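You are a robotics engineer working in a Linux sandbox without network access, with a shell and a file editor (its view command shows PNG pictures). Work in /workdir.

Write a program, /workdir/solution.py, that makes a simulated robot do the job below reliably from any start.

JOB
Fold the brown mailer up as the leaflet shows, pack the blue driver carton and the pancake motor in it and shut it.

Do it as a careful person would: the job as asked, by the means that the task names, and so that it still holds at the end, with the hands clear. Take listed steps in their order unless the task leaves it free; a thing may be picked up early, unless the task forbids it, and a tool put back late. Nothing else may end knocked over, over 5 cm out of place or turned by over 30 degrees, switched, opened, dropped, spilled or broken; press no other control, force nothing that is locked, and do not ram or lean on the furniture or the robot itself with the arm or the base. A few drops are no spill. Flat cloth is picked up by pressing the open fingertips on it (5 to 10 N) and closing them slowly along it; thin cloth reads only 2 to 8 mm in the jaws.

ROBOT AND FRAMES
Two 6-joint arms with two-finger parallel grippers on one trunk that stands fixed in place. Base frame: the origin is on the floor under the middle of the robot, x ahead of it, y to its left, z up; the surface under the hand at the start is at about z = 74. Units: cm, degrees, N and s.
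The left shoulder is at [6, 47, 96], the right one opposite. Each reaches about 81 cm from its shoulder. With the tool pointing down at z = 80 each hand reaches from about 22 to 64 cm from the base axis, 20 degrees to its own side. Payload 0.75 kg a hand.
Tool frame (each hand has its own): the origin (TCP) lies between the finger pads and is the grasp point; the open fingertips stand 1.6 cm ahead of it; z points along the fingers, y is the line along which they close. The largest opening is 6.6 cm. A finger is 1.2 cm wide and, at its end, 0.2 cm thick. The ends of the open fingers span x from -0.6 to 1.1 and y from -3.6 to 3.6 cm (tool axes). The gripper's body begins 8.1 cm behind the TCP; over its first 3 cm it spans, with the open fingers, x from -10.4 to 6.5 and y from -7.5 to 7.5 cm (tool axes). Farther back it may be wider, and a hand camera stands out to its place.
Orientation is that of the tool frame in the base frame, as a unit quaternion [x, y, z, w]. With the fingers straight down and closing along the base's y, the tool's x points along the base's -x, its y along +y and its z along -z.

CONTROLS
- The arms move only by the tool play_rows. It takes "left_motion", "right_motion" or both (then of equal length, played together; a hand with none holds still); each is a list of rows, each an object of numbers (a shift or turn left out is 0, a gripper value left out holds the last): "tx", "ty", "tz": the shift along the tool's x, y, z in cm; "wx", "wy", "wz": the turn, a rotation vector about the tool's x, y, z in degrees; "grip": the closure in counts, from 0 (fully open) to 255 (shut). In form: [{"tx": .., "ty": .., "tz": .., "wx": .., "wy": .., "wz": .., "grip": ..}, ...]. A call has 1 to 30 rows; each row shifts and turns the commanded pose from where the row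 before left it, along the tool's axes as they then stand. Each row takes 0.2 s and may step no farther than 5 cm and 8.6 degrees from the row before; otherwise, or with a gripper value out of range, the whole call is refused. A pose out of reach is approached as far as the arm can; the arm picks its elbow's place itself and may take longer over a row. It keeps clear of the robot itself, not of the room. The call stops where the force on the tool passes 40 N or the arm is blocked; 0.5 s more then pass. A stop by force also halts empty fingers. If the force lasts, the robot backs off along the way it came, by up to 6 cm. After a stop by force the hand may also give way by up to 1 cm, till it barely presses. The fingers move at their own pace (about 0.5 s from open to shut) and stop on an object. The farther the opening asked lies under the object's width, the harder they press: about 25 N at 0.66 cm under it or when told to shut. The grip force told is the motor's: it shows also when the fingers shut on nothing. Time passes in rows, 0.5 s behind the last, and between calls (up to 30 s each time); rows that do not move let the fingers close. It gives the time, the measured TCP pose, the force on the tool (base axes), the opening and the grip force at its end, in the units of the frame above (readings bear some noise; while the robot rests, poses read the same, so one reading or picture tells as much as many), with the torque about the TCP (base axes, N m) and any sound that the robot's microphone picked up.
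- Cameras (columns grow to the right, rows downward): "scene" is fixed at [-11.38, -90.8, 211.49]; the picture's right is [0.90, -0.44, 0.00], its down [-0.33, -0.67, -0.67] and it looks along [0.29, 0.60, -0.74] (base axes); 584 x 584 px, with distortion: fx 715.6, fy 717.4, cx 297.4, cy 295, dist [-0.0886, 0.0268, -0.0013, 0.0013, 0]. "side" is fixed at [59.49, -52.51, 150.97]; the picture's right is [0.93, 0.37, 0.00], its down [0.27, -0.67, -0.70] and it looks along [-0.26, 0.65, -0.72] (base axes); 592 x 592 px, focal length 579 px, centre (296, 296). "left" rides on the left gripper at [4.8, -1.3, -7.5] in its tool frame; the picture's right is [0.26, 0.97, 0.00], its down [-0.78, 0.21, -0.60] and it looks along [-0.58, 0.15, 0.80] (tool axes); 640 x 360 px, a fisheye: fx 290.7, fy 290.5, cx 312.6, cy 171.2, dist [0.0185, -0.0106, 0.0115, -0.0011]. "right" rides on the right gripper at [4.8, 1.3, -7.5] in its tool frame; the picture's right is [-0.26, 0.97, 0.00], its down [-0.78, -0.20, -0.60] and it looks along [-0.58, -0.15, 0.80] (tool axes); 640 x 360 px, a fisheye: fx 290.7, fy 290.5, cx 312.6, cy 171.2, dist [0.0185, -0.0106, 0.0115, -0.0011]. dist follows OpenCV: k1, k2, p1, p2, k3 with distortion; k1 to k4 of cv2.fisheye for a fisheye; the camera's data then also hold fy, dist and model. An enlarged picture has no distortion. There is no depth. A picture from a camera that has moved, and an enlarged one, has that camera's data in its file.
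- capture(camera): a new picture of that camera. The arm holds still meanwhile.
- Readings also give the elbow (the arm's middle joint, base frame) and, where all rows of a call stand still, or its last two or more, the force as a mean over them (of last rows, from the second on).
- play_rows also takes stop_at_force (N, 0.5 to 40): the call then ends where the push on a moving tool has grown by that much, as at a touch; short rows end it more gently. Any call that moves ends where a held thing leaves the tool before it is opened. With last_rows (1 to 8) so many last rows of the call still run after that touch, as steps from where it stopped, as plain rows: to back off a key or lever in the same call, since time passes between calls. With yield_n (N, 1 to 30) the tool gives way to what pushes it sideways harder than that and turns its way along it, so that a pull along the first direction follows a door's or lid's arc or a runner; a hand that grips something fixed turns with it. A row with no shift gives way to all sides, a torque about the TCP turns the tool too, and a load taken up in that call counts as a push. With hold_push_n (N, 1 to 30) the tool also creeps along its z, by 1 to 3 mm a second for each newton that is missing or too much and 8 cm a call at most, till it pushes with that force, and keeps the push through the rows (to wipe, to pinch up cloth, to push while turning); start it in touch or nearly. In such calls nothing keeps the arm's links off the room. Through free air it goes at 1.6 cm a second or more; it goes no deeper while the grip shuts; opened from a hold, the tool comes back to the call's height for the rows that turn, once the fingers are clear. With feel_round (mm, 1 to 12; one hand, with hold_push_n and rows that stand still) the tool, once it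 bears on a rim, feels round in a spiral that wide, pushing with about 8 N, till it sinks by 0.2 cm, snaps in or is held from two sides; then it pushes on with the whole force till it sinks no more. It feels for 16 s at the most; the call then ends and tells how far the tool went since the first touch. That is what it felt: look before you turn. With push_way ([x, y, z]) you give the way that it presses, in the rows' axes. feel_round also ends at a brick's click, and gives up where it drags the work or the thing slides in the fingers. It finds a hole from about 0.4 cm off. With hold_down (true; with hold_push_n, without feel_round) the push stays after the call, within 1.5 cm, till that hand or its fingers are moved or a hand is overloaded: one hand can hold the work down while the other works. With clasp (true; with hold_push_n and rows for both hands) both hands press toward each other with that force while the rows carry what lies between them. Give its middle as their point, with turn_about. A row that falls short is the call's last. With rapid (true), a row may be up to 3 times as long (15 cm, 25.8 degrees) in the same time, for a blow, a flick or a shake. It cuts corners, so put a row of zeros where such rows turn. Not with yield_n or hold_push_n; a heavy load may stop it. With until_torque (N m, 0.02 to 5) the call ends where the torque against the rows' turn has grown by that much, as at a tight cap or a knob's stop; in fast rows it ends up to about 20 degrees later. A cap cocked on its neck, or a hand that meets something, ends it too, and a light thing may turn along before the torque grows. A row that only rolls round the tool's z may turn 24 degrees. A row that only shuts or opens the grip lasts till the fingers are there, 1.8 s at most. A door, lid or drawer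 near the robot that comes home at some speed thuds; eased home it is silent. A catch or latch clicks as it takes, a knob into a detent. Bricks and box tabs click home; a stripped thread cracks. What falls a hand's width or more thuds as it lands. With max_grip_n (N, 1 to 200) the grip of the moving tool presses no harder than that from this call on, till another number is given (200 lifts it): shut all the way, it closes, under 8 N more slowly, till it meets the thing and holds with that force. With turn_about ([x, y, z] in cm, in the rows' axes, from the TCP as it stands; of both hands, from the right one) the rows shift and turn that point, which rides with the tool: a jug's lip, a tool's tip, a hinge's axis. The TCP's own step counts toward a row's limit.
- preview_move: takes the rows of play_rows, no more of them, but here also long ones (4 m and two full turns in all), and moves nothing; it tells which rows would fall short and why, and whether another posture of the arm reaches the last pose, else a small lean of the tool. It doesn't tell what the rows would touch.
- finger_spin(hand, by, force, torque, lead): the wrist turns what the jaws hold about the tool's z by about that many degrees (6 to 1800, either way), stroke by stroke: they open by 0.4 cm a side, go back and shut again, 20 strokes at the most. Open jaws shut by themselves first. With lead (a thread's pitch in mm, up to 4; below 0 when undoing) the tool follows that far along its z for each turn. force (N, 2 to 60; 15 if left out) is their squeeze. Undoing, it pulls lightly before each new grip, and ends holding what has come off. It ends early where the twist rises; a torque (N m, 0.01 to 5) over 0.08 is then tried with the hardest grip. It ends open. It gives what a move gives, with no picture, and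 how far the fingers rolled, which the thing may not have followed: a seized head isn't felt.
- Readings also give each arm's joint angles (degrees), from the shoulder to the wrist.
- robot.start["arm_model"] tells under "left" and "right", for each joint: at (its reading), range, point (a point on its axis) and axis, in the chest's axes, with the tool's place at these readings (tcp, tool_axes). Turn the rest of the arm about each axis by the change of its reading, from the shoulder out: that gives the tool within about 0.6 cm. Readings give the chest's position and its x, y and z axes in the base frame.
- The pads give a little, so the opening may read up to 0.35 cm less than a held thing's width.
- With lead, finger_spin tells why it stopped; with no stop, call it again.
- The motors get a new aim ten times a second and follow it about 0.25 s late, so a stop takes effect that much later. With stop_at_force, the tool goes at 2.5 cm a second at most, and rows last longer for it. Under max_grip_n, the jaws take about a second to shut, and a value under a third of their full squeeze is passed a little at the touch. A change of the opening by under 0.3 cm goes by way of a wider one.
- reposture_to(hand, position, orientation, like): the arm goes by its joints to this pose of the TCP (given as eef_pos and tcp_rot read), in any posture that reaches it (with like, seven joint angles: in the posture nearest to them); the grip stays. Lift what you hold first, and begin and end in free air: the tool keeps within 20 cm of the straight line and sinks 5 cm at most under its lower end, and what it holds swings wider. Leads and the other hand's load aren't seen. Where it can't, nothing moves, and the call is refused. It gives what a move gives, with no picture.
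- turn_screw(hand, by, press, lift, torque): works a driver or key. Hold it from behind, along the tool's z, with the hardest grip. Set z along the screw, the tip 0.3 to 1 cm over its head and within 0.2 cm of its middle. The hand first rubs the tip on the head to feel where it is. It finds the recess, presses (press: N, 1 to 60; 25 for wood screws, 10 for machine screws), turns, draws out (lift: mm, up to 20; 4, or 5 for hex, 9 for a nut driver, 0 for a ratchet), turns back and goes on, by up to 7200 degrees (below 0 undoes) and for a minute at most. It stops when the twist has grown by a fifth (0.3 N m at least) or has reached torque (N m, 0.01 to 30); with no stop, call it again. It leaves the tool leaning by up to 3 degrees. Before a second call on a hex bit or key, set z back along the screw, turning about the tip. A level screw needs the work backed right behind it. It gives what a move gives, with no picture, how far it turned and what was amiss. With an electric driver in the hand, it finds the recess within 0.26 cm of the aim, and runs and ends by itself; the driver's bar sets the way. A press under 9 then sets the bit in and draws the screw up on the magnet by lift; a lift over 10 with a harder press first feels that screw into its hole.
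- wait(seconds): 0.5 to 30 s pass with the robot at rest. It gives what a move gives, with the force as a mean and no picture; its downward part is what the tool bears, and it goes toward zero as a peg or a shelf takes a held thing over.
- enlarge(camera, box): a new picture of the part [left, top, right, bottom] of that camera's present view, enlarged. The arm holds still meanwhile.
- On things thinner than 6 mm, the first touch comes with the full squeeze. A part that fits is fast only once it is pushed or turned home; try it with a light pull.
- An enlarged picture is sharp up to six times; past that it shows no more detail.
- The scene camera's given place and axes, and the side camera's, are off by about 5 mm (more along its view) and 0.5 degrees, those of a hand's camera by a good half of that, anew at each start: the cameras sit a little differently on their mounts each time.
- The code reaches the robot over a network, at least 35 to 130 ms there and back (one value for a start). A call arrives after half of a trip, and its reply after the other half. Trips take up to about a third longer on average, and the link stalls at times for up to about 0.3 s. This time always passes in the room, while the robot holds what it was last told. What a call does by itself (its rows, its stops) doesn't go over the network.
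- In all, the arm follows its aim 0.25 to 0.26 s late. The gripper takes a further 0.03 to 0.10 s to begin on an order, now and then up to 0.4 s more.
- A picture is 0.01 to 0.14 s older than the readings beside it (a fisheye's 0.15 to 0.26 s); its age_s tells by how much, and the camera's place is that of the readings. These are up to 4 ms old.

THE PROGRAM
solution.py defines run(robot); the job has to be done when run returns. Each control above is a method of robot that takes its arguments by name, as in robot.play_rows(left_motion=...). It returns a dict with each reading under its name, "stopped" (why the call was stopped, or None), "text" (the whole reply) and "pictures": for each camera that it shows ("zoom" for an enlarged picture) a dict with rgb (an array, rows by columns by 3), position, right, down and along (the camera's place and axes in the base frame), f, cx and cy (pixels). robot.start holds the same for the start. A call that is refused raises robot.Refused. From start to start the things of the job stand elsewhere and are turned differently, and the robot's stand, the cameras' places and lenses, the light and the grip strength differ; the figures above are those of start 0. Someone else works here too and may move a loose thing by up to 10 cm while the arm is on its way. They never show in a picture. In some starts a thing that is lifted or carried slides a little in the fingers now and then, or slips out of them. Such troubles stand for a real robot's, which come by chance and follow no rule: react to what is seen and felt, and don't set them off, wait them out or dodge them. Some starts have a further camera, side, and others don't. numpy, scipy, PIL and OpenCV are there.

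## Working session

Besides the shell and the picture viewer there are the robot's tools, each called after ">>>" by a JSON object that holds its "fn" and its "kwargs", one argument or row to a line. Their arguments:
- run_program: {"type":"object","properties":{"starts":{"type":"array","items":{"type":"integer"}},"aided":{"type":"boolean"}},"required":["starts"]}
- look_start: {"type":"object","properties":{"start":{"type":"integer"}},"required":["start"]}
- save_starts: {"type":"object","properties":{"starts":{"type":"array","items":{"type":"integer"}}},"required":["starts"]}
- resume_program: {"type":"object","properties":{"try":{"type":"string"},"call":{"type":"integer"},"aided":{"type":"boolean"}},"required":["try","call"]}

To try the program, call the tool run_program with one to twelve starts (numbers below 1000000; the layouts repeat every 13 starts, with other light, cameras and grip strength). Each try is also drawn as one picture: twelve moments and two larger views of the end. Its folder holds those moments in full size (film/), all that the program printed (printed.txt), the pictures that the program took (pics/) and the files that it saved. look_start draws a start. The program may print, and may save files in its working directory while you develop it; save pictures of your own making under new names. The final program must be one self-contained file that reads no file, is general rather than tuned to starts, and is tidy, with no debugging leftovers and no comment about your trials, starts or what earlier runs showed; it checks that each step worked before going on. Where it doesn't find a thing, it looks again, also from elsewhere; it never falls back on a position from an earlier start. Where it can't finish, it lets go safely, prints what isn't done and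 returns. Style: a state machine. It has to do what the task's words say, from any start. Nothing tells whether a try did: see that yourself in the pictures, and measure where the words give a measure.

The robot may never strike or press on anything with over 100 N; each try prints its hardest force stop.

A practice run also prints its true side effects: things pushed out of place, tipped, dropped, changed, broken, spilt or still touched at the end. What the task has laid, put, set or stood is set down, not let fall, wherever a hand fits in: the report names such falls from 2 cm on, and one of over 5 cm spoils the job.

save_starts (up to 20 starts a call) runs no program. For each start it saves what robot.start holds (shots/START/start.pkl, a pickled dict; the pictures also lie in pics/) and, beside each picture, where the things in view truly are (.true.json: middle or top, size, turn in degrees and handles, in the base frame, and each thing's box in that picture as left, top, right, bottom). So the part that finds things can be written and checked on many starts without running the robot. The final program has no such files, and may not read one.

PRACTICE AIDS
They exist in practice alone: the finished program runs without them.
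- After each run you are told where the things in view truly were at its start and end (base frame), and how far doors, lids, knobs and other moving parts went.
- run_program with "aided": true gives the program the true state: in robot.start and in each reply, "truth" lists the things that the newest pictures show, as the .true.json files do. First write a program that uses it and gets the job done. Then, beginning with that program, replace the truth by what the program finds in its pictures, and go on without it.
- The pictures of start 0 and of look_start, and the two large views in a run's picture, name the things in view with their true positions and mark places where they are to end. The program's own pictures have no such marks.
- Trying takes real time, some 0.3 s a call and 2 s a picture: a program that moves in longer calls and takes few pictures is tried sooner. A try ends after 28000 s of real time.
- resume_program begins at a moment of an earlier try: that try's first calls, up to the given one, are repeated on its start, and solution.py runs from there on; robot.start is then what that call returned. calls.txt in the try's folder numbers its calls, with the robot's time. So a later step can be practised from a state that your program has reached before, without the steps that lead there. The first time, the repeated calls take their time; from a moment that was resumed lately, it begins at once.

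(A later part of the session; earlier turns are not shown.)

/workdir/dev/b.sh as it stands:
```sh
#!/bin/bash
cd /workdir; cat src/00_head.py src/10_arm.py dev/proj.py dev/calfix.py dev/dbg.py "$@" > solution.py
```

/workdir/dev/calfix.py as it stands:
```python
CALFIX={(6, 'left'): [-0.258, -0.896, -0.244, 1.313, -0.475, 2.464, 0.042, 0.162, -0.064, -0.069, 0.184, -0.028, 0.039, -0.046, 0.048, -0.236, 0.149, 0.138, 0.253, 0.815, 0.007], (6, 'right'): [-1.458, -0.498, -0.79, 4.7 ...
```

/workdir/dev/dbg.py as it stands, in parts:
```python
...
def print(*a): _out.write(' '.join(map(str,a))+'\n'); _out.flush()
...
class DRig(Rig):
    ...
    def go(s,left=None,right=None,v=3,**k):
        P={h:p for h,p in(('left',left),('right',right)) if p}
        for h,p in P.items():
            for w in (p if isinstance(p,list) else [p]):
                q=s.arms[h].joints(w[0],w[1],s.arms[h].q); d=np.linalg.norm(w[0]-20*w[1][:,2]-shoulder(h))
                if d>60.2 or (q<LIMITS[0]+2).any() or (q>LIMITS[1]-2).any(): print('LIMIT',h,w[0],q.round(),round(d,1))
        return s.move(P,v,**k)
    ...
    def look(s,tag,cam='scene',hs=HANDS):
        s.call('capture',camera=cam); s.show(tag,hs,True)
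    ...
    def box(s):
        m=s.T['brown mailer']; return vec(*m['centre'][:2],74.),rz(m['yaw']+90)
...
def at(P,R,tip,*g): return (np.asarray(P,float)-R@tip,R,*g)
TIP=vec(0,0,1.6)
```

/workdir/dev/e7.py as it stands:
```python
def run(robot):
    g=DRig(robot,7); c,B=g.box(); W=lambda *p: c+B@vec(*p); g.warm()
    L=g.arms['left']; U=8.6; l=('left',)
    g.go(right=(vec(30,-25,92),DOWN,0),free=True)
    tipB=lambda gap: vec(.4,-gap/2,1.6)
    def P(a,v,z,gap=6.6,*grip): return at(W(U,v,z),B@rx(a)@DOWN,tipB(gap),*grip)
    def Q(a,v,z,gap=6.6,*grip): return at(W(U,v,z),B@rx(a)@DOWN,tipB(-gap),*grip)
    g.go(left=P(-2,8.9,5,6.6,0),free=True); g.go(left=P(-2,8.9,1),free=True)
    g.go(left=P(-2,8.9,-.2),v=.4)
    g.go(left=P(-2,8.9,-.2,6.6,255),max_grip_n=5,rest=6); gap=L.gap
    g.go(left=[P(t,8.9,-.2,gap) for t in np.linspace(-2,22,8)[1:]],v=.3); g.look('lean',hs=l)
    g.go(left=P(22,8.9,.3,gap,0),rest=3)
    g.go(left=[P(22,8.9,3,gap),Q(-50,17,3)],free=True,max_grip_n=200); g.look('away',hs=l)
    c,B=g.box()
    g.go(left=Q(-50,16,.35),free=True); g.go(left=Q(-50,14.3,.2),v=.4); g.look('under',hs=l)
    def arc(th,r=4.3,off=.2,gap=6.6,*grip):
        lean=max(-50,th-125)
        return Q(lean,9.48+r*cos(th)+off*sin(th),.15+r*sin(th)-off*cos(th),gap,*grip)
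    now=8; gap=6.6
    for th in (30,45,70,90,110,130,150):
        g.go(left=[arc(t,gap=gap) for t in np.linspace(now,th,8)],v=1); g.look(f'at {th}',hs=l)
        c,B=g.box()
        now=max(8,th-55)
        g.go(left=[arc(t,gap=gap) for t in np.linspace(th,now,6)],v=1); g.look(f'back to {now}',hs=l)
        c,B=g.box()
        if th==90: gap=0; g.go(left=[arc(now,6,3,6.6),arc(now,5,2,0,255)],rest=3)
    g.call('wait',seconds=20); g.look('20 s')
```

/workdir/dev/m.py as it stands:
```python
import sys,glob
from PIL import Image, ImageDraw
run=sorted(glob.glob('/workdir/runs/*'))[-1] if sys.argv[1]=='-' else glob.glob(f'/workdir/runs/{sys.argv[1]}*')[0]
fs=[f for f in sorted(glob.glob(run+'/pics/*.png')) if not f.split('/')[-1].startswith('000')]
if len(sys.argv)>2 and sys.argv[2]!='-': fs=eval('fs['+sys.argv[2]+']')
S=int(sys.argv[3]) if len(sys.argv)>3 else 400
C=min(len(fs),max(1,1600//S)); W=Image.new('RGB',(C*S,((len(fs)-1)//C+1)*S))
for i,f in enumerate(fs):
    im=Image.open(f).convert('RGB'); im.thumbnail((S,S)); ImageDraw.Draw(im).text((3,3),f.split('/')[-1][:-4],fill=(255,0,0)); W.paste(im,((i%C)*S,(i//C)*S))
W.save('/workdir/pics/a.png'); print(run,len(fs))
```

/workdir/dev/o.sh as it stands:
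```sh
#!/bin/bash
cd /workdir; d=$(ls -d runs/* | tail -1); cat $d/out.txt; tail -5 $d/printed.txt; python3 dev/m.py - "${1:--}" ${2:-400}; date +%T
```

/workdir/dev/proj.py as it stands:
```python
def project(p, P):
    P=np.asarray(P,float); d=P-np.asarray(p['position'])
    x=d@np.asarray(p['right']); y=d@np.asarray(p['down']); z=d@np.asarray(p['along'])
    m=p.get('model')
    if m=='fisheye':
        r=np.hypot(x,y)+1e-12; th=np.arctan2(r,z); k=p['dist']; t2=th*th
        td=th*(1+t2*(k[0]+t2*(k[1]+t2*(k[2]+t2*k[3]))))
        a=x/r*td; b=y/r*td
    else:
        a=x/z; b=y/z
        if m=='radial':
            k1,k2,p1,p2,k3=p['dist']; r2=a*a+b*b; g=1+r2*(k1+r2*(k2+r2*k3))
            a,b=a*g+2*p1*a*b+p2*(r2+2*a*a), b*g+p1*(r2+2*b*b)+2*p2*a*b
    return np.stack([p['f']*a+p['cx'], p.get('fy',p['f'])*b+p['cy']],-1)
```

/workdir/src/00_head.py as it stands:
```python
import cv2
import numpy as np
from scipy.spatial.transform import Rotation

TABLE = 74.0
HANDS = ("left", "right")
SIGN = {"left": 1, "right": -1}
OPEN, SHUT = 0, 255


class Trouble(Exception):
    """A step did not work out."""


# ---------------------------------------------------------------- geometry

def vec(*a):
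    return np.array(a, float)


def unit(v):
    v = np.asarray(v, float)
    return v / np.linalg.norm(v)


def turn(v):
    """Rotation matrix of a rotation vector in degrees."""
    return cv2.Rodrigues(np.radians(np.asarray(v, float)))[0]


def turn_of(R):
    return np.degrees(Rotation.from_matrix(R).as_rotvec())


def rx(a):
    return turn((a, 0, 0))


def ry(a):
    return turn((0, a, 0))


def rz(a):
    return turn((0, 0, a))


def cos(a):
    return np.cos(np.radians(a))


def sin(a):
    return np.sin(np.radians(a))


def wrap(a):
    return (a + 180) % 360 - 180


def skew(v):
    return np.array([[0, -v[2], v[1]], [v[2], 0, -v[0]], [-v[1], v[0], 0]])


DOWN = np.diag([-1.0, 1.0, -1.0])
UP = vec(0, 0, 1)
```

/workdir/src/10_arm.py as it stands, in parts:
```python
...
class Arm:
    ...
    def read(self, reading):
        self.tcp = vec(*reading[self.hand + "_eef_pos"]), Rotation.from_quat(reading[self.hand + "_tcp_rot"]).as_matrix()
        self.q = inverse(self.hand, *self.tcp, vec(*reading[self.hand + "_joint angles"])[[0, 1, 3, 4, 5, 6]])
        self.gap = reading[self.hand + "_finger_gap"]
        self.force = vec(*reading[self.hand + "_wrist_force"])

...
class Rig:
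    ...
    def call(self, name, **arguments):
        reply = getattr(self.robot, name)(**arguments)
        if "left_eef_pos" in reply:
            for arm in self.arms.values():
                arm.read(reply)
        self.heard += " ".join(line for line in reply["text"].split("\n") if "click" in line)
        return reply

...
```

>>> {"fn": "run_program", "kwargs": {
  "starts": [7],
  "aided": true
}}

```text
start 7: the program ran to its end; ended at 101 s after 48 calls; force stops 0; side effects: none; picture: runs/013_start7/film.png
truly, at the start (base frame, cm): brown mailer middle [30.1, 9.2, 74.1], turned -80.0 degrees; blue driver carton middle [46.9, 43.0, 74.9], turned -20.0 degrees; brown mailer inside top [30.5, 9.3, 74.3], turned -80.0 degrees; pancake motor middle [35.3, -25.2, 74.9], turned -84.0 degrees; brown mailer left lid wing middle [45.8, 23.3, 74.1], turned to 0.0 degrees (shut 90.0, open 0.0); brown mailer right outer wall middle [32.4, -3.6, 74.1], turned to -0.0 degrees (shut 90.0, open 0.0); brown mailer right front ear middle [23.5, -4.3, 74.1], turned to -0.0 degrees (shut 90.0, open 0.0); brown mailer right wall top middle [33.0, -7.0, 74.1], turned to 0.0 degrees (shut 90.0, open 0.0); brown mailer left back ear middle [36.7, 22.7, 74.1], turned to 0.0 degrees (shut 90.0, open 0.0); brown mailer right inner wall middle [33.7, -10.4, 74.1], turned to 0.0 degrees (shut 90.0, open 0.0); brown mailer front wall middle [21.2, 7.6, 74.1], turned to 0.0 degrees (shut 90.0, open 0.0); brown mailer right back ear middle [41.0, -1.1, 74.1], turned to 0.0 degrees (shut 90.0, open 0.0); brown mailer left inner wall middle [26.5, 28.8, 74.1], turned to 0.0 degrees (shut 90.0, open 0.0); brown mailer left wall top middle [27.2, 25.4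, 74.1], turned to 0.0 degrees (shut 90.0, open 0.0); brown mailer back wall middle [39.0, 10.8, 74.1], turned to -0.0 degrees (shut 90.0, open 0.0); brown mailer left outer wall middle [27.8, 22.0, 74.1], turned to -0.0 degrees (shut 90.0, open 0.0)
truly, at the end (base frame, cm): brown mailer middle [31.2, -1.1, 74.2], turned -83.0 degrees; blue driver carton middle [46.9, 43.0, 74.9], turned -20.0 degrees; brown mailer inside top [31.6, -1.1, 74.3], turned -83.0 degrees; pancake motor middle [35.3, -26.1, 74.9], turned -80.0 degrees; brown mailer left back ear middle [38.6, 11.9, 74.6], turned to 9.2 degrees (shut 90.0, open 0.0); brown mailer left lid wing middle [47.7, 12.0, 74.2], turned to 0.1 degrees (shut 90.0, open 0.0); brown mailer left outer wall middle [29.6, 11.8, 74.2], turned to 0.1 degrees (shut 90.0, open 0.0); brown mailer back wall middle [40.2, 0.0, 74.1], turned to 0.0 degrees (shut 90.0, open 0.0); brown mailer left wall top middle [29.2, 15.2, 74.2], turned to -0.0 degrees (shut 90.0, open 0.0); brown mailer left inner wall middle [28.8, 18.6, 74.2], turned to -0.1 degrees (shut 90.0, open 0.0); brown mailer lid middle [49.0, 1.1, 74.1], turned to 0.0 degrees (shut 90.0, open 0.0); brown mailer right inner wall middle [33.7, -20.9, 74.4], turned to 1.1 degrees (shut 90.0, open 0.0); brown mailer left front ear middle [20.9, 9.8, 74.2], turned to 0.0 degrees (shut 90.0, open 0.0); brown mailer right wall top middle [33.3, -17.5, 74.2], turned to 1.1 degrees (shut 90.0, open 0.0); brown mailer tuck flap middle [57.5, 2.1, 74.1], turned to -0.0 degrees (shut 90.0, open 0.0); brown mailer right outer wall middle [32.8, -14.0, 74.2], turned to 0.4 degrees (shut 90.0, open 0.0)
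truly, parts that move: brown mailer left lid wing turns from 90 (shut) to 0 (open) degrees: 0 at the start, 0 to 0.1 on the way, 0.1 at the end; brown mailer right outer wall turns from 90 (shut) to 0 (open) degrees: -0 at the start, -0 to 0.6 on the way, 0.4 at the end; brown mailer right front ear turns from 90 (shut) to 0 (open) degrees: -0 at the start, -0 to 1.1 on the way, 1.1 at the end; brown mailer right wall top turns from 90 (shut) to 0 (open) degrees: 0 at the start, 0 to 1.5 on the way, 1.1 at the end; brown mailer left back ear turns from 90 (shut) to 0 (open) degrees: 0 at the start, 0 to 26.9 on the way, 9.2 at the end; brown mailer right inner wall turns from 90 (shut) to 0 (open) degrees: 0 at the start, 0 to 1.2 on the way, 1.1 at the end; brown mailer front wall turns from 90 (shut) to 0 (open) degrees: 0 at the start, 0 to 0 on the way, -0 at the end; brown mailer right back ear turns from 90 (shut) to 0 (open) degrees: 0 at the start, 0 to 1.2 on the way, 1.2 at the end
```

```bash
cd /workdir; dev/o.sh
```

```text
[4] warm | l e=[ 0.06 -0.16  0.1 ] F=[-4  2  2] | r e=[-0.16 -0.08 -0.07] F=[-5 -2  2] 
[11] lean | l e=[ 0.15 -0.16  0.52] F=[-6  5 11] | box [30.2, 9.1, 74.2] 10.0 t0 Lbe=27
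[14] away | l e=[-0.11 -0.17  0.03] F=[ 1 -1  3] | box [30.3, 8.9, 74.2] 10.0 t0 Lbe=7
[17] under | l e=[ 0.08  1.53 -0.04] F=[-18  24  26] | box [30.3, 8.9, 74.2] 10.0 t0 Lbe=7
[19] at 30 | l e=[-0.04  0.06  0.02] F=[ 0  1 -7] | box [30.3, 7.9, 74.7] 10.0 t2 Lbe=13
[21] back to 8 | l e=[-0.07 -0.06 -0.02] F=[-4  2  4] | box [30.3, 7.0, 74.1] 10.0 t0 Lbe=10
[23] at 45 | l e=[-0.    0.01 -0.  ] F=[ 0  1 -7] | box [30.5, 5.7, 75.2] 10.0 t4 Lbe=14 Ri=1 Rt=1
[25] back to 8 | l e=[-0.13  0.02 -0.03] F=[-4  0  6] | box [30.5, 4.7, 74.2] 10.0 t0 Lbe=10 Ri=1 Rt=1
[27] at 70 | l e=[0.04 0.09 0.04] F=[ 0  1 -7] | box [30.9, 2.1, 75.7] 9.0 t6 Lbe=15 Ri=1 Rt=2
[29] back to 15 | l e=[-0.06  0.03  0.04] F=[2 0 3] | box [31.2, -0.2, 74.2] 8.0 t0 Lbe=9 Rfe=1 Ri=1 Ro=1 Rt=1
[31] at 90 | l e=[-0.03  0.02  0.01] F=[-6  4  2] | box [31.2, -1.1, 74.2] 7.0 t0 Lbe=9 Ri=1 Rt=1
[33] back to 35 | l e=[ 0.01 -0.03  0.04] F=[ 2 -2  4] | box [31.2, -1.1, 74.2] 7.0 t0 Lbe=9 Rfe=1 Ri=1 Rt=1
[36] at 110 | l e=[-0.05  0.01  0.01] F=[-5  5  2] | box [31.2, -1.1, 74.2] 7.0 t0 Lbe=9 Ri=1 Rt=1
[38] back to 55 | l e=[ 0.    0.06 -0.04] F=[ 1 -1  3] | box [31.2, -1.1, 74.2] 7.0 t0 Lbe=9 Rfe=1 Ri=1 Rt=1
LIMIT left [39.31  6.68 79.17] [  51.   47.   68.  179.  -70. -121.] 53.9
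[40] at 130 | l e=[ 0.    0.07 -0.01] F=[-7  8  1] | box [31.2, -1.1, 74.2] 7.0 t0 Lbe=9 Rbe=1 Ri=1
[42] back to 75 | l e=[-0.    0.06 -0.03] F=[ 1 -1  3] | box [31.2, -1.1, 74.2] 7.0 t0 Lbe=9 Ri=1 Rt=1
LIMIT left [39.3   6.8  79.23] [  51.   46.   70.  179.  -68. -122.] 53.3
LIMIT left [39.41  5.91 78.66] [  53.   56.   52.  175.  -85. -119.] 57.2
LIMIT left [39.5   5.14 77.92] [  55.   75.   19.  170. -110. -120.] 61.0
[44] at 150 | l e=[0.03 0.26 0.24] F=[-11  15   4] | box [31.2, -1.1, 74.2] 7.0 t0 Lbe=9 Rbe=1 Ri=1
LIMIT left [39.5   5.14 77.92] [ 55.  75.  19. -10. 107.  60.] 61.0
[46] back to 95 | l e=[0.07 0.23 0.16] F=[ 7 -6 -5] | box [31.2, -1.1, 74.2] 7.0 t0 Lbe=9 Ri=1 Rt=1
[48] 20 s | l e=[0.02 0.22 0.46] F=[ 4 -4 -4] | r e=[0.14 0.13 0.56] F=[0 0 1] | box [31.2, -1.1, 74.2] 7.0 t0 Lbe=9 Ri=1 Rt=1
/workdir/runs/013_start7 18
18:23:51
```

```bash
cd /workdir; python3 - <<'E'
s=open('dev/e7.py').read()
s=s.replace("    c,B=g.box()\n    g.go(left=Q(-50,16,.35),free=True); g.go(left=Q(-50,14.3,.2),v=.4)","""    c,B=g.box(); Rr=rz(-25)@rx(25)@DOWN
    g.go(right=[at(W(2,-5,6),Rr,TIP,255),at(W(2,-5,1),Rr,TIP)],free=True); g.go(right=at(W(2,-5,-.6),Rr,TIP),v=.5); g.look('hold'); c,B=g.box()
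    g.go(left=Q(-50,16,.55),free=True); g.go(left=Q(-50,14.3,.45),v=.4)""")
open('dev/e7.py','w').write(s)
E
dev/b.sh dev/e7.py
```

```text
(no output)
```

>>> {"fn": "run_program", "kwargs": {
  "starts": [7],
  "aided": true
}}

```text
start 7: the program ran to its end; ended at 105 s after 51 calls; force stops 0; side effects: spares box is still touched; spares box left back ear is still touched; picture: runs/014_start7/film.png
truly, at the start (base frame, cm): brown mailer middle [30.1, 9.2, 74.1], turned -80.0 degrees; blue driver carton middle [46.9, 43.0, 74.9], turned -20.0 degrees; brown mailer inside top [30.5, 9.3, 74.3], turned -80.0 degrees; pancake motor middle [35.3, -25.2, 74.9], turned -84.0 degrees; brown mailer left lid wing middle [45.8, 23.3, 74.1], turned to 0.0 degrees (shut 90.0, open 0.0); brown mailer right outer wall middle [32.4, -3.6, 74.1], turned to -0.0 degrees (shut 90.0, open 0.0); brown mailer right front ear middle [23.5, -4.3, 74.1], turned to -0.0 degrees (shut 90.0, open 0.0); brown mailer right wall top middle [33.0, -7.0, 74.1], turned to 0.0 degrees (shut 90.0, open 0.0); brown mailer left back ear middle [36.7, 22.7, 74.1], turned to 0.0 degrees (shut 90.0, open 0.0); brown mailer right inner wall middle [33.7, -10.4, 74.1], turned to 0.0 degrees (shut 90.0, open 0.0); brown mailer front wall middle [21.2, 7.6, 74.1], turned to 0.0 degrees (shut 90.0, open 0.0); brown mailer right back ear middle [41.0, -1.1, 74.1], turned to 0.0 degrees (shut 90.0, open 0.0); brown mailer left inner wall middle [26.5, 28.8, 74.1], turned to 0.0 degrees (shut 90.0, open 0.0); brown mailer left wall top middle [27.2, 25.4, 74.1], turned to 0.0 degrees (shut 90.0, open 0.0); brown mailer back wall middle [39.0, 10.8, 74.1], turned to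 -0.0 degrees (shut 90.0, open 0.0); brown mailer left outer wall middle [27.8, 22.0, 74.1], turned to -0.0 degrees (shut 90.0, open 0.0)
truly, at the end (base frame, cm): brown mailer middle [30.7, 9.6, 74.1], turned -81.0 degrees; blue driver carton middle [46.9, 43.0, 74.9], turned -20.0 degrees; brown mailer inside top [31.1, 9.7, 74.3], turned -81.0 degrees; pancake motor middle [35.3, -25.2, 74.9], turned -84.0 degrees; brown mailer left back ear middle [38.0, 20.2, 76.8], turned to 93.5 degrees (shut 90.0, open 0.0); brown mailer right outer wall middle [32.8, -3.2, 74.2], turned to 0.0 degrees (shut 90.0, open 0.0); brown mailer back wall middle [39.7, 11.1, 74.2], turned to 0.0 degrees (shut 90.0, open 0.0); brown mailer right back ear middle [41.5, -0.9, 74.2], turned to 0.1 degrees (shut 90.0, open 0.0); brown mailer left lid wing middle [46.7, 23.4, 74.2], turned to 0.1 degrees (shut 90.0, open 0.0); brown mailer left outer wall middle [28.6, 22.4, 74.1], turned to 0.0 degrees (shut 90.0, open 0.0); brown mailer right wall top middle [33.4, -6.7, 74.2], turned to -0.0 degrees (shut 90.0, open 0.0); brown mailer front wall middle [21.8, 8.1, 74.2], turned to 0.0 degrees (shut 90.0, open 0.0); brown mailer left wall top middle [28.1, 25.9, 74.2], turned to -0.0 degrees (shut 90.0, open 0.0); brown mailer right front ear middle [23.9, -3.8, 74.2], turned to 0.0 degrees (shut 90.0, open 0.0); brown mailer left inner wall middle [27.5, 29.3, 74.2], turned to -0.0 degrees (shut 90.0, open 0.0); brown mailer right inner wall middle [33.9, -10.1, 74.2], turned to -0.0 degrees (shut 90.0, open 0.0)
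truly, parts that move: brown mailer left lid wing turns from 90 (shut) to 0 (open) degrees: 0 at the start, 0 to 0.1 on the way, 0.1 at the end; brown mailer right outer wall turns from 90 (shut) to 0 (open) degrees: -0 at the start, -0 to -0 on the way, 0 at the end; brown mailer right front ear turns from 90 (shut) to 0 (open) degrees: -0 at the start, -0 to -0 on the way, 0 at the end; brown mailer right wall top turns from 90 (shut) to 0 (open) degrees: 0 at the start, 0 to 0 on the way, -0 at the end; brown mailer left back ear turns from 90 (shut) to 0 (open) degrees: 0 at the start, 0 to 147.9 on the way, 93.5 at the end; brown mailer right inner wall turns from 90 (shut) to 0 (open) degrees: 0 at the start, 0 to 0 on the way, -0 at the end; brown mailer front wall turns from 90 (shut) to 0 (open) degrees: 0 at the start, 0 to 0 on the way, 0 at the end; brown mailer right back ear turns from 90 (shut) to 0 (open) degrees: 0 at the start, 0 to 0.1 on the way, 0.1 at the end
```

```bash
cd /workdir; dev/o.sh
```

```text
[4] warm | l e=[-0.03 -0.07  0.05] F=[-6  2  1] | r e=[-0.14 -0.01 -0.09] F=[-4 -2  2] 
[11] lean | l e=[ 0.13 -0.16  0.51] F=[-6  5 10] | box [30.2, 9.1, 74.2] 10.0 t0 Lbe=27
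[14] away | l e=[-0.14 -0.15  0.05] F=[ 0 -2  3] | box [30.3, 9.0, 74.2] 10.0 t0 Lbe=7
[17] hold | l e=[-0.21 -0.13  0.  ] F=[ 2 -1  2] | r e=[0.05 0.55 0.89] F=[-4 -7 11] | box [30.5, 9.4, 74.1] 10.0 t0 Lbe=7
[20] under | l e=[ 0.02  0.11 -0.02] F=[-4  3  4] | box [30.5, 9.4, 74.1] 10.0 t0 Lbe=8
[22] at 30 | l e=[-0.04  0.22 -0.04] F=[-1  2 -7] | box [30.6, 9.5, 74.1] 10.0 t0 Lbe=29
[24] back to 8 | l e=[-0.04 -0.02  0.06] F=[-3  0  5] | box [30.6, 9.5, 74.1] 10.0 t0 Lbe=13
[26] at 45 | l e=[ 0.02  0.19 -0.07] F=[-1  1 -8] | box [30.6, 9.5, 74.1] 10.0 t0 Lbe=40
[28] back to 8 | l e=[ 0.1  -0.05  0.15] F=[-1  0  4] | box [30.6, 9.5, 74.1] 10.0 t0 Lbe=17
[30] at 70 | l e=[0.09 0.22 0.02] F=[-1  1 -6] | box [30.6, 9.5, 74.1] 9.0 t0 Lbe=64
[32] back to 15 | l e=[ 0.03 -0.02  0.06] F=[2 0 4] | box [30.6, 9.5, 74.1] 9.0 t0 Lbe=30
[34] at 90 | l e=[ 0.07  0.19 -0.01] F=[-1  0 -6] | box [30.7, 9.5, 74.1] 9.0 t0 Lbe=87
[36] back to 35 | l e=[ 0.01 -0.01  0.07] F=[1 0 4] | box [30.7, 9.6, 74.1] 9.0 t0 Lbe=43
[39] at 110 | l e=[0.04 0.32 0.02] F=[-6  4  1] | box [30.7, 9.6, 74.1] 9.0 t0 Lbe=106
[41] back to 55 | l e=[ 0.07 -0.06  0.02] F=[1 1 3] | box [30.7, 9.6, 74.1] 9.0 t0 Lbe=56
[43] at 130 | l e=[0.1  0.21 0.01] F=[-7  5  1] | box [30.7, 9.6, 74.1] 9.0 t0 Lbe=128
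[45] back to 75 | l e=[ 0.01  0.02 -0.01] F=[ 1 -1  3] | box [30.7, 9.6, 74.1] 9.0 t0 Lbe=74
[47] at 150 | l e=[0.1  0.21 0.12] F=[-7  7  3] | box [30.7, 9.6, 74.1] 9.0 t0 Lbe=148
[49] back to 95 | l e=[0.08 0.03 0.09] F=[ 6 -3 -5] | box [30.7, 9.6, 74.1] 9.0 t0 Lbe=94
[51] 20 s | l e=[-0.01  0.1   0.23] F=[ 2 -2 -2] | r e=[0.2  0.73 0.88] F=[-1 -2  9] | box [30.7, 9.6, 74.1] 9.0 t0 Lbe=94
/workdir/runs/014_start7 19
18:28:22
```

```bash
cd /workdir; cat > dev/e9.py <<'E'
def run(robot):
    g=DRig(robot,7); c,B=vec(30.6,9.5,74),rz(9.5); W=lambda *p: c+B@vec(*p)
    L=g.arms['left']; U=8.6; l=('left',)
    tipB=lambda gap: vec(.4,-gap/2,1.6)
    def Q(a,v,z,gap=6.6,*grip): return at(W(U,v,z),B@rx(a)@DOWN,tipB(-gap),*grip)
    def arc(th,r=4.3,off=.2,gap=6.6,*grip):
        lean=min(25,max(-50,th-125))
        return Q(lean,9.48+r*cos(th)+off*sin(th),.15+r*sin(th)-off*cos(th),gap,*grip)
    def ear(tag):
        g.call('capture',camera='scene'); print(round(g.t,1),tag,g.T['left back ear']['now'],g.T['brown mailer']['centre'])
    now=10; gap=6.6
    for th,dwell,back in ((90,0,25),(90,0,25),(90,5,30),(90,25,30),(130,0,50),(130,20,55),(165,0,70),(165,20,70)):
        g.go(left=[arc(t,gap=gap) for t in np.linspace(now,th,8)],v=1)
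        if dwell: g.call('wait',seconds=dwell)
        ear(f'at {th} dwell {dwell}'); now=back
        g.go(left=[arc(t,gap=gap) for t in np.linspace(th,now,6)],v=1); ear('  back')
        if dwell>=20: g.call('wait',seconds=20); ear('  20 s later')
        if dwell==25: gap=0; g.go(left=[arc(now,6,3,6.6),arc(now,5,2,0,255)],rest=3)
    a=g.T['left back ear']['now']
    g.go(left=[arc(70,8,0,0),arc(110,8,0,0),arc(150,7,0,0),arc(150,4.5,0,0)],v=1.5); now=150
    for th in (70,45):
        g.go(left=[Q(0,9.48+4.6*cos(t)-.8*sin(t),.15+4.6*sin(t)+.8*cos(t),0) for t in np.linspace(now,th,8)],v=1); ear('opened')
        now=135
        g.go(left=[Q(0,9.48+4.6*cos(t)-.8*sin(t),.15+4.6*sin(t)+.8*cos(t),0) for t in np.linspace(th,now,8)],v=1); ear('  back')
E
dev/b.sh dev/e9.py
```

```text
(no output)
```

>>> {"fn": "resume_program", "kwargs": {
  "try": "014_start7",
  "call": 20,
  "aided": true
}}

```text
start 7: the program ran to its end; ended at 251 s after 52 calls; force stops 0; side effects: spares box is still touched; picture: runs/015_start7/film.png
truly, at the start (base frame, cm): brown mailer middle [30.1, 9.2, 74.1], turned -80.0 degrees; blue driver carton middle [46.9, 43.0, 74.9], turned -20.0 degrees; brown mailer inside top [30.5, 9.3, 74.3], turned -80.0 degrees; pancake motor middle [35.3, -25.2, 74.9], turned -84.0 degrees; brown mailer left lid wing middle [45.8, 23.3, 74.1], turned to 0.0 degrees (shut 90.0, open 0.0); brown mailer right outer wall middle [32.4, -3.6, 74.1], turned to -0.0 degrees (shut 90.0, open 0.0); brown mailer right front ear middle [23.5, -4.3, 74.1], turned to -0.0 degrees (shut 90.0, open 0.0); brown mailer right wall top middle [33.0, -7.0, 74.1], turned to 0.0 degrees (shut 90.0, open 0.0); brown mailer left back ear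 middle [36.7, 22.7, 74.1], turned to 0.0 degrees (shut 90.0, open 0.0); brown mailer right inner wall middle [33.7, -10.4, 74.1], turned to 0.0 degrees (shut 90.0, open 0.0); brown mailer front wall middle [21.2, 7.6, 74.1], turned to 0.0 degrees (shut 90.0, open 0.0); brown mailer right back ear middle [41.0, -1.1, 74.1], turned to 0.0 degrees (shut 90.0, open 0.0); brown mailer left inner wall middle [26.5, 28.8, 74.1], turned to 0.0 degrees (shut 90.0, open 0.0); brown mailer left wall top middle [27.2, 25.4, 74.1], turned to 0.0 degrees (shut 90.0, open 0.0); brown mailer back wall middle [39.0, 10.8, 74.1], turned to -0.0 degrees (shut 90.0, open 0.0); brown mailer left outer wall middle [27.8, 22.0, 74.1], turned to -0.0 degrees (shut 90.0, open 0.0)
truly, at the end (base frame, cm): brown mailer middle [30.5, 10.0, 74.1], turned -79.0 degrees; blue driver carton middle [46.9, 43.0, 74.9], turned -20.0 degrees; brown mailer inside top [30.9, 10.0, 74.3], turned -79.0 degrees; pancake motor middle [35.3, -25.2, 74.9], turned -84.0 degrees; brown mailer left back ear middle [37.4, 21.4, 76.7], turned to 81.3 degrees (shut 90.0, open 0.0); brown mailer back wall middle [39.4, 11.7, 74.1], turned to -0.0 degrees (shut 90.0, open 0.0); brown mailer right outer wall middle [33.0, -2.8, 74.2], turned to 0.0 degrees (shut 90.0, open 0.0); brown mailer right back ear middle [41.6, -0.2, 74.2], turned to 0.1 degrees (shut 90.0, open 0.0); brown mailer right wall top middle [33.7, -6.2, 74.2], turned to -0.0 degrees (shut 90.0, open 0.0); brown mailer lid middle [48.1, 13.4, 74.2], turned to 0.0 degrees (shut 90.0, open 0.0); brown mailer left lid wing middle [46.1, 24.3, 74.2], turned to 0.3 degrees (shut 90.0, open 0.0); brown mailer front wall middle [21.7, 8.2, 74.2],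 turned to 0.1 degrees (shut 90.0, open 0.0); brown mailer right front ear middle [24.1, -3.7, 74.2], turned to 0.0 degrees (shut 90.0, open 0.0); brown mailer left outer wall middle [28.0, 22.7, 74.2], turned to 0.0 degrees (shut 90.0, open 0.0); brown mailer right inner wall middle [34.4, -9.6, 74.2], turned to -0.0 degrees (shut 90.0, open 0.0); brown mailer left wall top middle [27.4, 26.1, 74.2], turned to -0.0 degrees (shut 90.0, open 0.0)
truly, parts that move: brown mailer left lid wing turns from 90 (shut) to 0 (open) degrees: 0 at the start, 0 to 0.4 on the way, 0.3 at the end; brown mailer right outer wall turns from 90 (shut) to 0 (open) degrees: -0 at the start, -0 to -0 on the way, 0 at the end; brown mailer right front ear turns from 90 (shut) to 0 (open) degrees: -0 at the start, -0 to -0 on the way, 0 at the end; brown mailer right wall top turns from 90 (shut) to 0 (open) degrees: 0 at the start, 0 to 0 on the way, -0 at the end; brown mailer left back ear turns from 90 (shut) to 0 (open) degrees: 0 at the start, 0 to 169 on the way, 81.3 at the end; brown mailer right inner wall turns from 90 (shut) to 0 (open) degrees: 0 at the start, 0 to 0 on the way, -0 at the end; brown mailer front wall turns from 90 (shut) to 0 (open) degrees: 0 at the start, 0 to 0.1 on the way, 0.1 at the end; brown mailer right back ear turns from 90 (shut) to 0 (open) degrees: 0 at the start, 0 to 0.1 on the way, 0.1 at the end
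```

```bash
cd /workdir; dev/o.sh
```

```text
42.5 at 90 dwell 0 87.5 [30.6, 9.5, 74.1]
45.0   back 43.8 [30.6, 9.5, 74.1]
47.8 at 90 dwell 0 87.3 [30.6, 9.6, 74.1]
50.3   back 45.6 [30.6, 9.6, 74.1]
58.6 at 90 dwell 5 89.0 [30.6, 9.6, 74.1]
61.1   back 49.7 [30.6, 9.6, 74.1]
89.5 at 90 dwell 25 91.5 [30.7, 9.7, 74.1]
92.0   back 53.0 [30.7, 9.7, 74.1]
112.7   20 s later 52.9 [30.7, 9.7, 74.1]
LIMIT left [38.37 17.62 79.17] [  43.   33.   96.  178.  -56. -125.] 45.2
119.3 at 130 dwell 0 124.2 [31.3, 9.5, 74.1]
123.5   back 39.9 [31.2, 9.5, 74.1]
LIMIT left [38.37 17.62 79.17] [  43.   33.   96.  178.  -56. -125.] 45.2
148.3 at 130 dwell 20 125.1 [31.2, 9.6, 74.1]
152.2   back 42.7 [31.2, 9.6, 74.1]
172.9   20 s later 41.1 [31.1, 9.5, 74.1]
LIMIT left [38.42 17.32 78.99] [  44.   35.   93.  176.  -61. -123.] 46.4
178.5 at 165 dwell 0 160.6 [30.8, 9.7, 74.1]
183.0   back 85.8 [30.7, 9.8, 74.2]
LIMIT left [38.47 16.97 78.74] [  46.   38.   89.  174.  -66. -121.] 47.9
STOP 37 stopped in row 20 (left hand): the held thing left the tool; the commanded pose is now the measured one
208.8 at 165 dwell 20 168.2 [30.5, 9.9, 74.1]
213.2   back 77.9 [30.5, 10.0, 74.2]
233.9   20 s later 76.0 [30.5, 9.9, 74.2]
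241.2 opened 81.3 [30.5, 10.0, 74.1]
243.6   back 81.4 [30.5, 10.0, 74.1]
247.3 opened 67.4 [30.5, 10.0, 74.1]
251.0   back 81.3 [30.5, 10.0, 74.1]
/workdir/runs/015_start7 24
18:37:29
```

```bash
cd /workdir; cat > dev/e9.py <<'E'
def run(robot):
    g=DRig(robot,7); c,B=vec(30.7,9.6,74),rz(9.2); W=lambda *p: c+B@vec(*p)
    L=g.arms['left']; U=8.6; l=('left',)
    tipB=lambda gap: vec(.4,-gap/2,1.6)
    def Q(a,v,z,gap=6.6,*grip): return at(W(U,v,z),B@rx(a)@DOWN,tipB(-gap),*grip)
    def arc(th,r=4.3,off=.2,gap=0,*grip):
        lean=min(25,max(-45,th-125))
        return Q(lean,9.48+r*cos(th)+off*sin(th),.15+r*sin(th)-off*cos(th),gap,*grip)
    def ear(tag):
        g.call('capture',camera='scene'); print(round(g.t,1),tag,g.T['left back ear']['now'],g.T['brown mailer']['centre'])
    g.go(left=[arc(t,gap=6.6) for t in np.linspace(10,90,8)],v=1); g.go(left=[arc(60,gap=6.6),Q(-45,20,3,6.6)]); g.go(left=Q(-45,19,3,0,255),rest=3,free=True); ear('start')
    now=30
    for th,dwell,back in ((110,0,40),(130,0,45),(130,3,50),(150,0,55),(168,0,65),(168,3,70),(168,20,75)):
        g.go(left=[arc(t) for t in np.linspace(now,th,8)],v=1)
        if dwell: g.call('wait',seconds=dwell)
        ear(f'at {th} dwell {dwell}'); now=back
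        g.go(left=[arc(t) for t in np.linspace(th,now,6)],v=1); ear('  back')
        if dwell>=20: g.call('wait',seconds=20); ear('  20 s later')
    g.go(left=[arc(70,8,0,0),arc(110,8,0,0),arc(155,7,0,0),arc(155,4.5,0,0)],v=1.5); now=150
    for th in (70,45,20):
        g.go(left=[Q(10,9.48+4.6*cos(t)-.3*sin(t),.15+4.6*sin(t)+.3*cos(t),0) for t in np.linspace(now,th,8)],v=1); ear('opened')
        now=140
        g.go(left=[Q(10,9.48+4.6*cos(t)-.3*sin(t),.15+4.6*sin(t)+.3*cos(t),0) for t in np.linspace(th,now,8)],v=1); ear('  back')
E
dev/b.sh dev/e9.py
```

```text
(no output)
```

>>> {"fn": "resume_program", "kwargs": {
  "try": "014_start7",
  "call": 20,
  "aided": true
}}

```text
start 7: the program ran to its end; ended at 180 s after 50 calls; force stops 0; side effects: spares box is still touched; picture: runs/016_start7/film.png
truly, at the start (base frame, cm): brown mailer middle [30.1, 9.2, 74.1], turned -80.0 degrees; blue driver carton middle [46.9, 43.0, 74.9], turned -20.0 degrees; brown mailer inside top [30.5, 9.3, 74.3], turned -80.0 degrees; pancake motor middle [35.3, -25.2, 74.9], turned -84.0 degrees; brown mailer left lid wing middle [45.8, 23.3, 74.1], turned to 0.0 degrees (shut 90.0, open 0.0); brown mailer right outer wall middle [32.4, -3.6, 74.1], turned to -0.0 degrees (shut 90.0, open 0.0); brown mailer right front ear middle [23.5, -4.3, 74.1], turned to -0.0 degrees (shut 90.0, open 0.0); brown mailer right wall top middle [33.0, -7.0, 74.1], turned to 0.0 degrees (shut 90.0, open 0.0); brown mailer left back ear middle [36.7, 22.7, 74.1], turned to 0.0 degrees (shut 90.0, open 0.0); brown mailer right inner wall middle [33.7, -10.4, 74.1], turned to 0.0 degrees (shut 90.0, open 0.0); brown mailer front wall middle [21.2, 7.6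, 74.1], turned to 0.0 degrees (shut 90.0, open 0.0); brown mailer right back ear middle [41.0, -1.1, 74.1], turned to 0.0 degrees (shut 90.0, open 0.0); brown mailer left inner wall middle [26.5, 28.8, 74.1], turned to 0.0 degrees (shut 90.0, open 0.0); brown mailer left wall top middle [27.2, 25.4, 74.1], turned to 0.0 degrees (shut 90.0, open 0.0); brown mailer back wall middle [39.0, 10.8, 74.1], turned to -0.0 degrees (shut 90.0, open 0.0); brown mailer left outer wall middle [27.8, 22.0, 74.1], turned to -0.0 degrees (shut 90.0, open 0.0)
truly, at the end (base frame, cm): brown mailer middle [30.7, 9.7, 74.1], turned -81.0 degrees; blue driver carton middle [46.9, 43.0, 74.9], turned -20.0 degrees; brown mailer inside top [31.1, 9.8, 74.3], turned -81.0 degrees; pancake motor middle [35.3, -25.2, 74.9], turned -84.0 degrees; brown mailer left back ear middle [37.6, 22.1, 76.2], turned to 52.3 degrees (shut 90.0, open 0.0); brown mailer back wall middle [39.6, 11.2, 74.1], turned to 0.0 degrees (shut 90.0, open 0.0); brown mailer right outer wall middle [32.8, -3.1, 74.1], turned to 0.0 degrees (shut 90.0, open 0.0); brown mailer right back ear middle [41.5, -0.8, 74.2], turned to 0.0 degrees (shut 90.0, open 0.0); brown mailer right wall top middle [33.4, -6.6, 74.2], turned to -0.0 degrees (shut 90.0, open 0.0); brown mailer lid middle [48.4, 12.6, 74.2], turned to -0.0 degrees (shut 90.0, open 0.0); brown mailer left lid wing middle [46.6, 23.5, 74.2], turned to 0.1 degrees (shut 90.0, open 0.0); brown mailer front wall middle [21.8, 8.2, 74.2], turned to 0.0 degrees (shut 90.0, open 0.0); brown mailer right front ear middle [23.9, -3.7, 74.2], turned to 0.0 degrees (shut 90.0, open 0.0); brown mailer left outer wall middle [28.5, 22.5, 74.1], turned to 0.0 degrees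 (shut 90.0, open 0.0); brown mailer right inner wall middle [33.9, -9.9, 74.2], turned to -0.0 degrees (shut 90.0, open 0.0); brown mailer left wall top middle [28.0, 26.0, 74.2], turned to -0.0 degrees (shut 90.0, open 0.0)
truly, parts that move: brown mailer left lid wing turns from 90 (shut) to 0 (open) degrees: 0 at the start, 0 to 0.1 on the way, 0.1 at the end; brown mailer right outer wall turns from 90 (shut) to 0 (open) degrees: -0 at the start, -0 to -0 on the way, 0 at the end; brown mailer right front ear turns from 90 (shut) to 0 (open) degrees: -0 at the start, -0 to -0 on the way, 0 at the end; brown mailer right wall top turns from 90 (shut) to 0 (open) degrees: 0 at the start, 0 to 0 on the way, -0 at the end; brown mailer left back ear turns from 90 (shut) to 0 (open) degrees: 0 at the start, 0 to 169.4 on the way, 52.3 at the end; brown mailer right inner wall turns from 90 (shut) to 0 (open) degrees: 0 at the start, 0 to 0 on the way, -0 at the end; brown mailer front wall turns from 90 (shut) to 0 (open) degrees: 0 at the start, 0 to 0 on the way, 0 at the end; brown mailer right back ear turns from 90 (shut) to 0 (open) degrees: 0 at the start, 0 to 0 on the way, 0 at the end
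```

```bash
cd /workdir; dev/o.sh
```

```text
45.6 start 42.1 [30.6, 9.6, 74.1]
50.0 at 110 dwell 0 107.7 [30.6, 9.6, 74.1]
53.3   back 54.7 [30.6, 9.6, 74.1]
57.2 at 130 dwell 0 128.1 [30.6, 9.6, 74.1]
61.4   back 66.1 [30.6, 9.6, 74.1]
69.0 at 130 dwell 3 128.4 [30.6, 9.6, 74.1]
73.2   back 73.7 [30.6, 9.6, 74.1]
LIMIT left [38.59 17.2  78.87] [  45.   36.   91.  174.  -63. -122.] 47.2
77.9 at 150 dwell 0 148.6 [30.6, 9.6, 74.1]
82.3   back 81.3 [30.6, 9.6, 74.1]
87.5 at 168 dwell 0 168.6 [30.6, 9.6, 74.1]
92.2   back 89.8 [30.6, 9.7, 74.1]
100.6 at 168 dwell 3 168.1 [30.6, 9.7, 74.1]
104.8   back 98.3 [30.6, 9.7, 74.1]
129.9 at 168 dwell 20 169.4 [30.7, 9.7, 74.1]
134.3   back 101.6 [30.7, 9.7, 74.1]
155.1   20 s later 101.6 [30.7, 9.7, 74.1]
161.9 opened 71.4 [30.7, 9.7, 74.1]
164.4   back 81.9 [30.7, 9.7, 74.1]
168.2 opened 48.0 [30.7, 9.7, 74.1]
171.9   back 78.8 [30.7, 9.7, 74.1]
175.7 opened 21.5 [30.7, 9.7, 74.1]
179.5   back 52.3 [30.7, 9.7, 74.1]
/workdir/runs/016_start7 23
18:43:42
```

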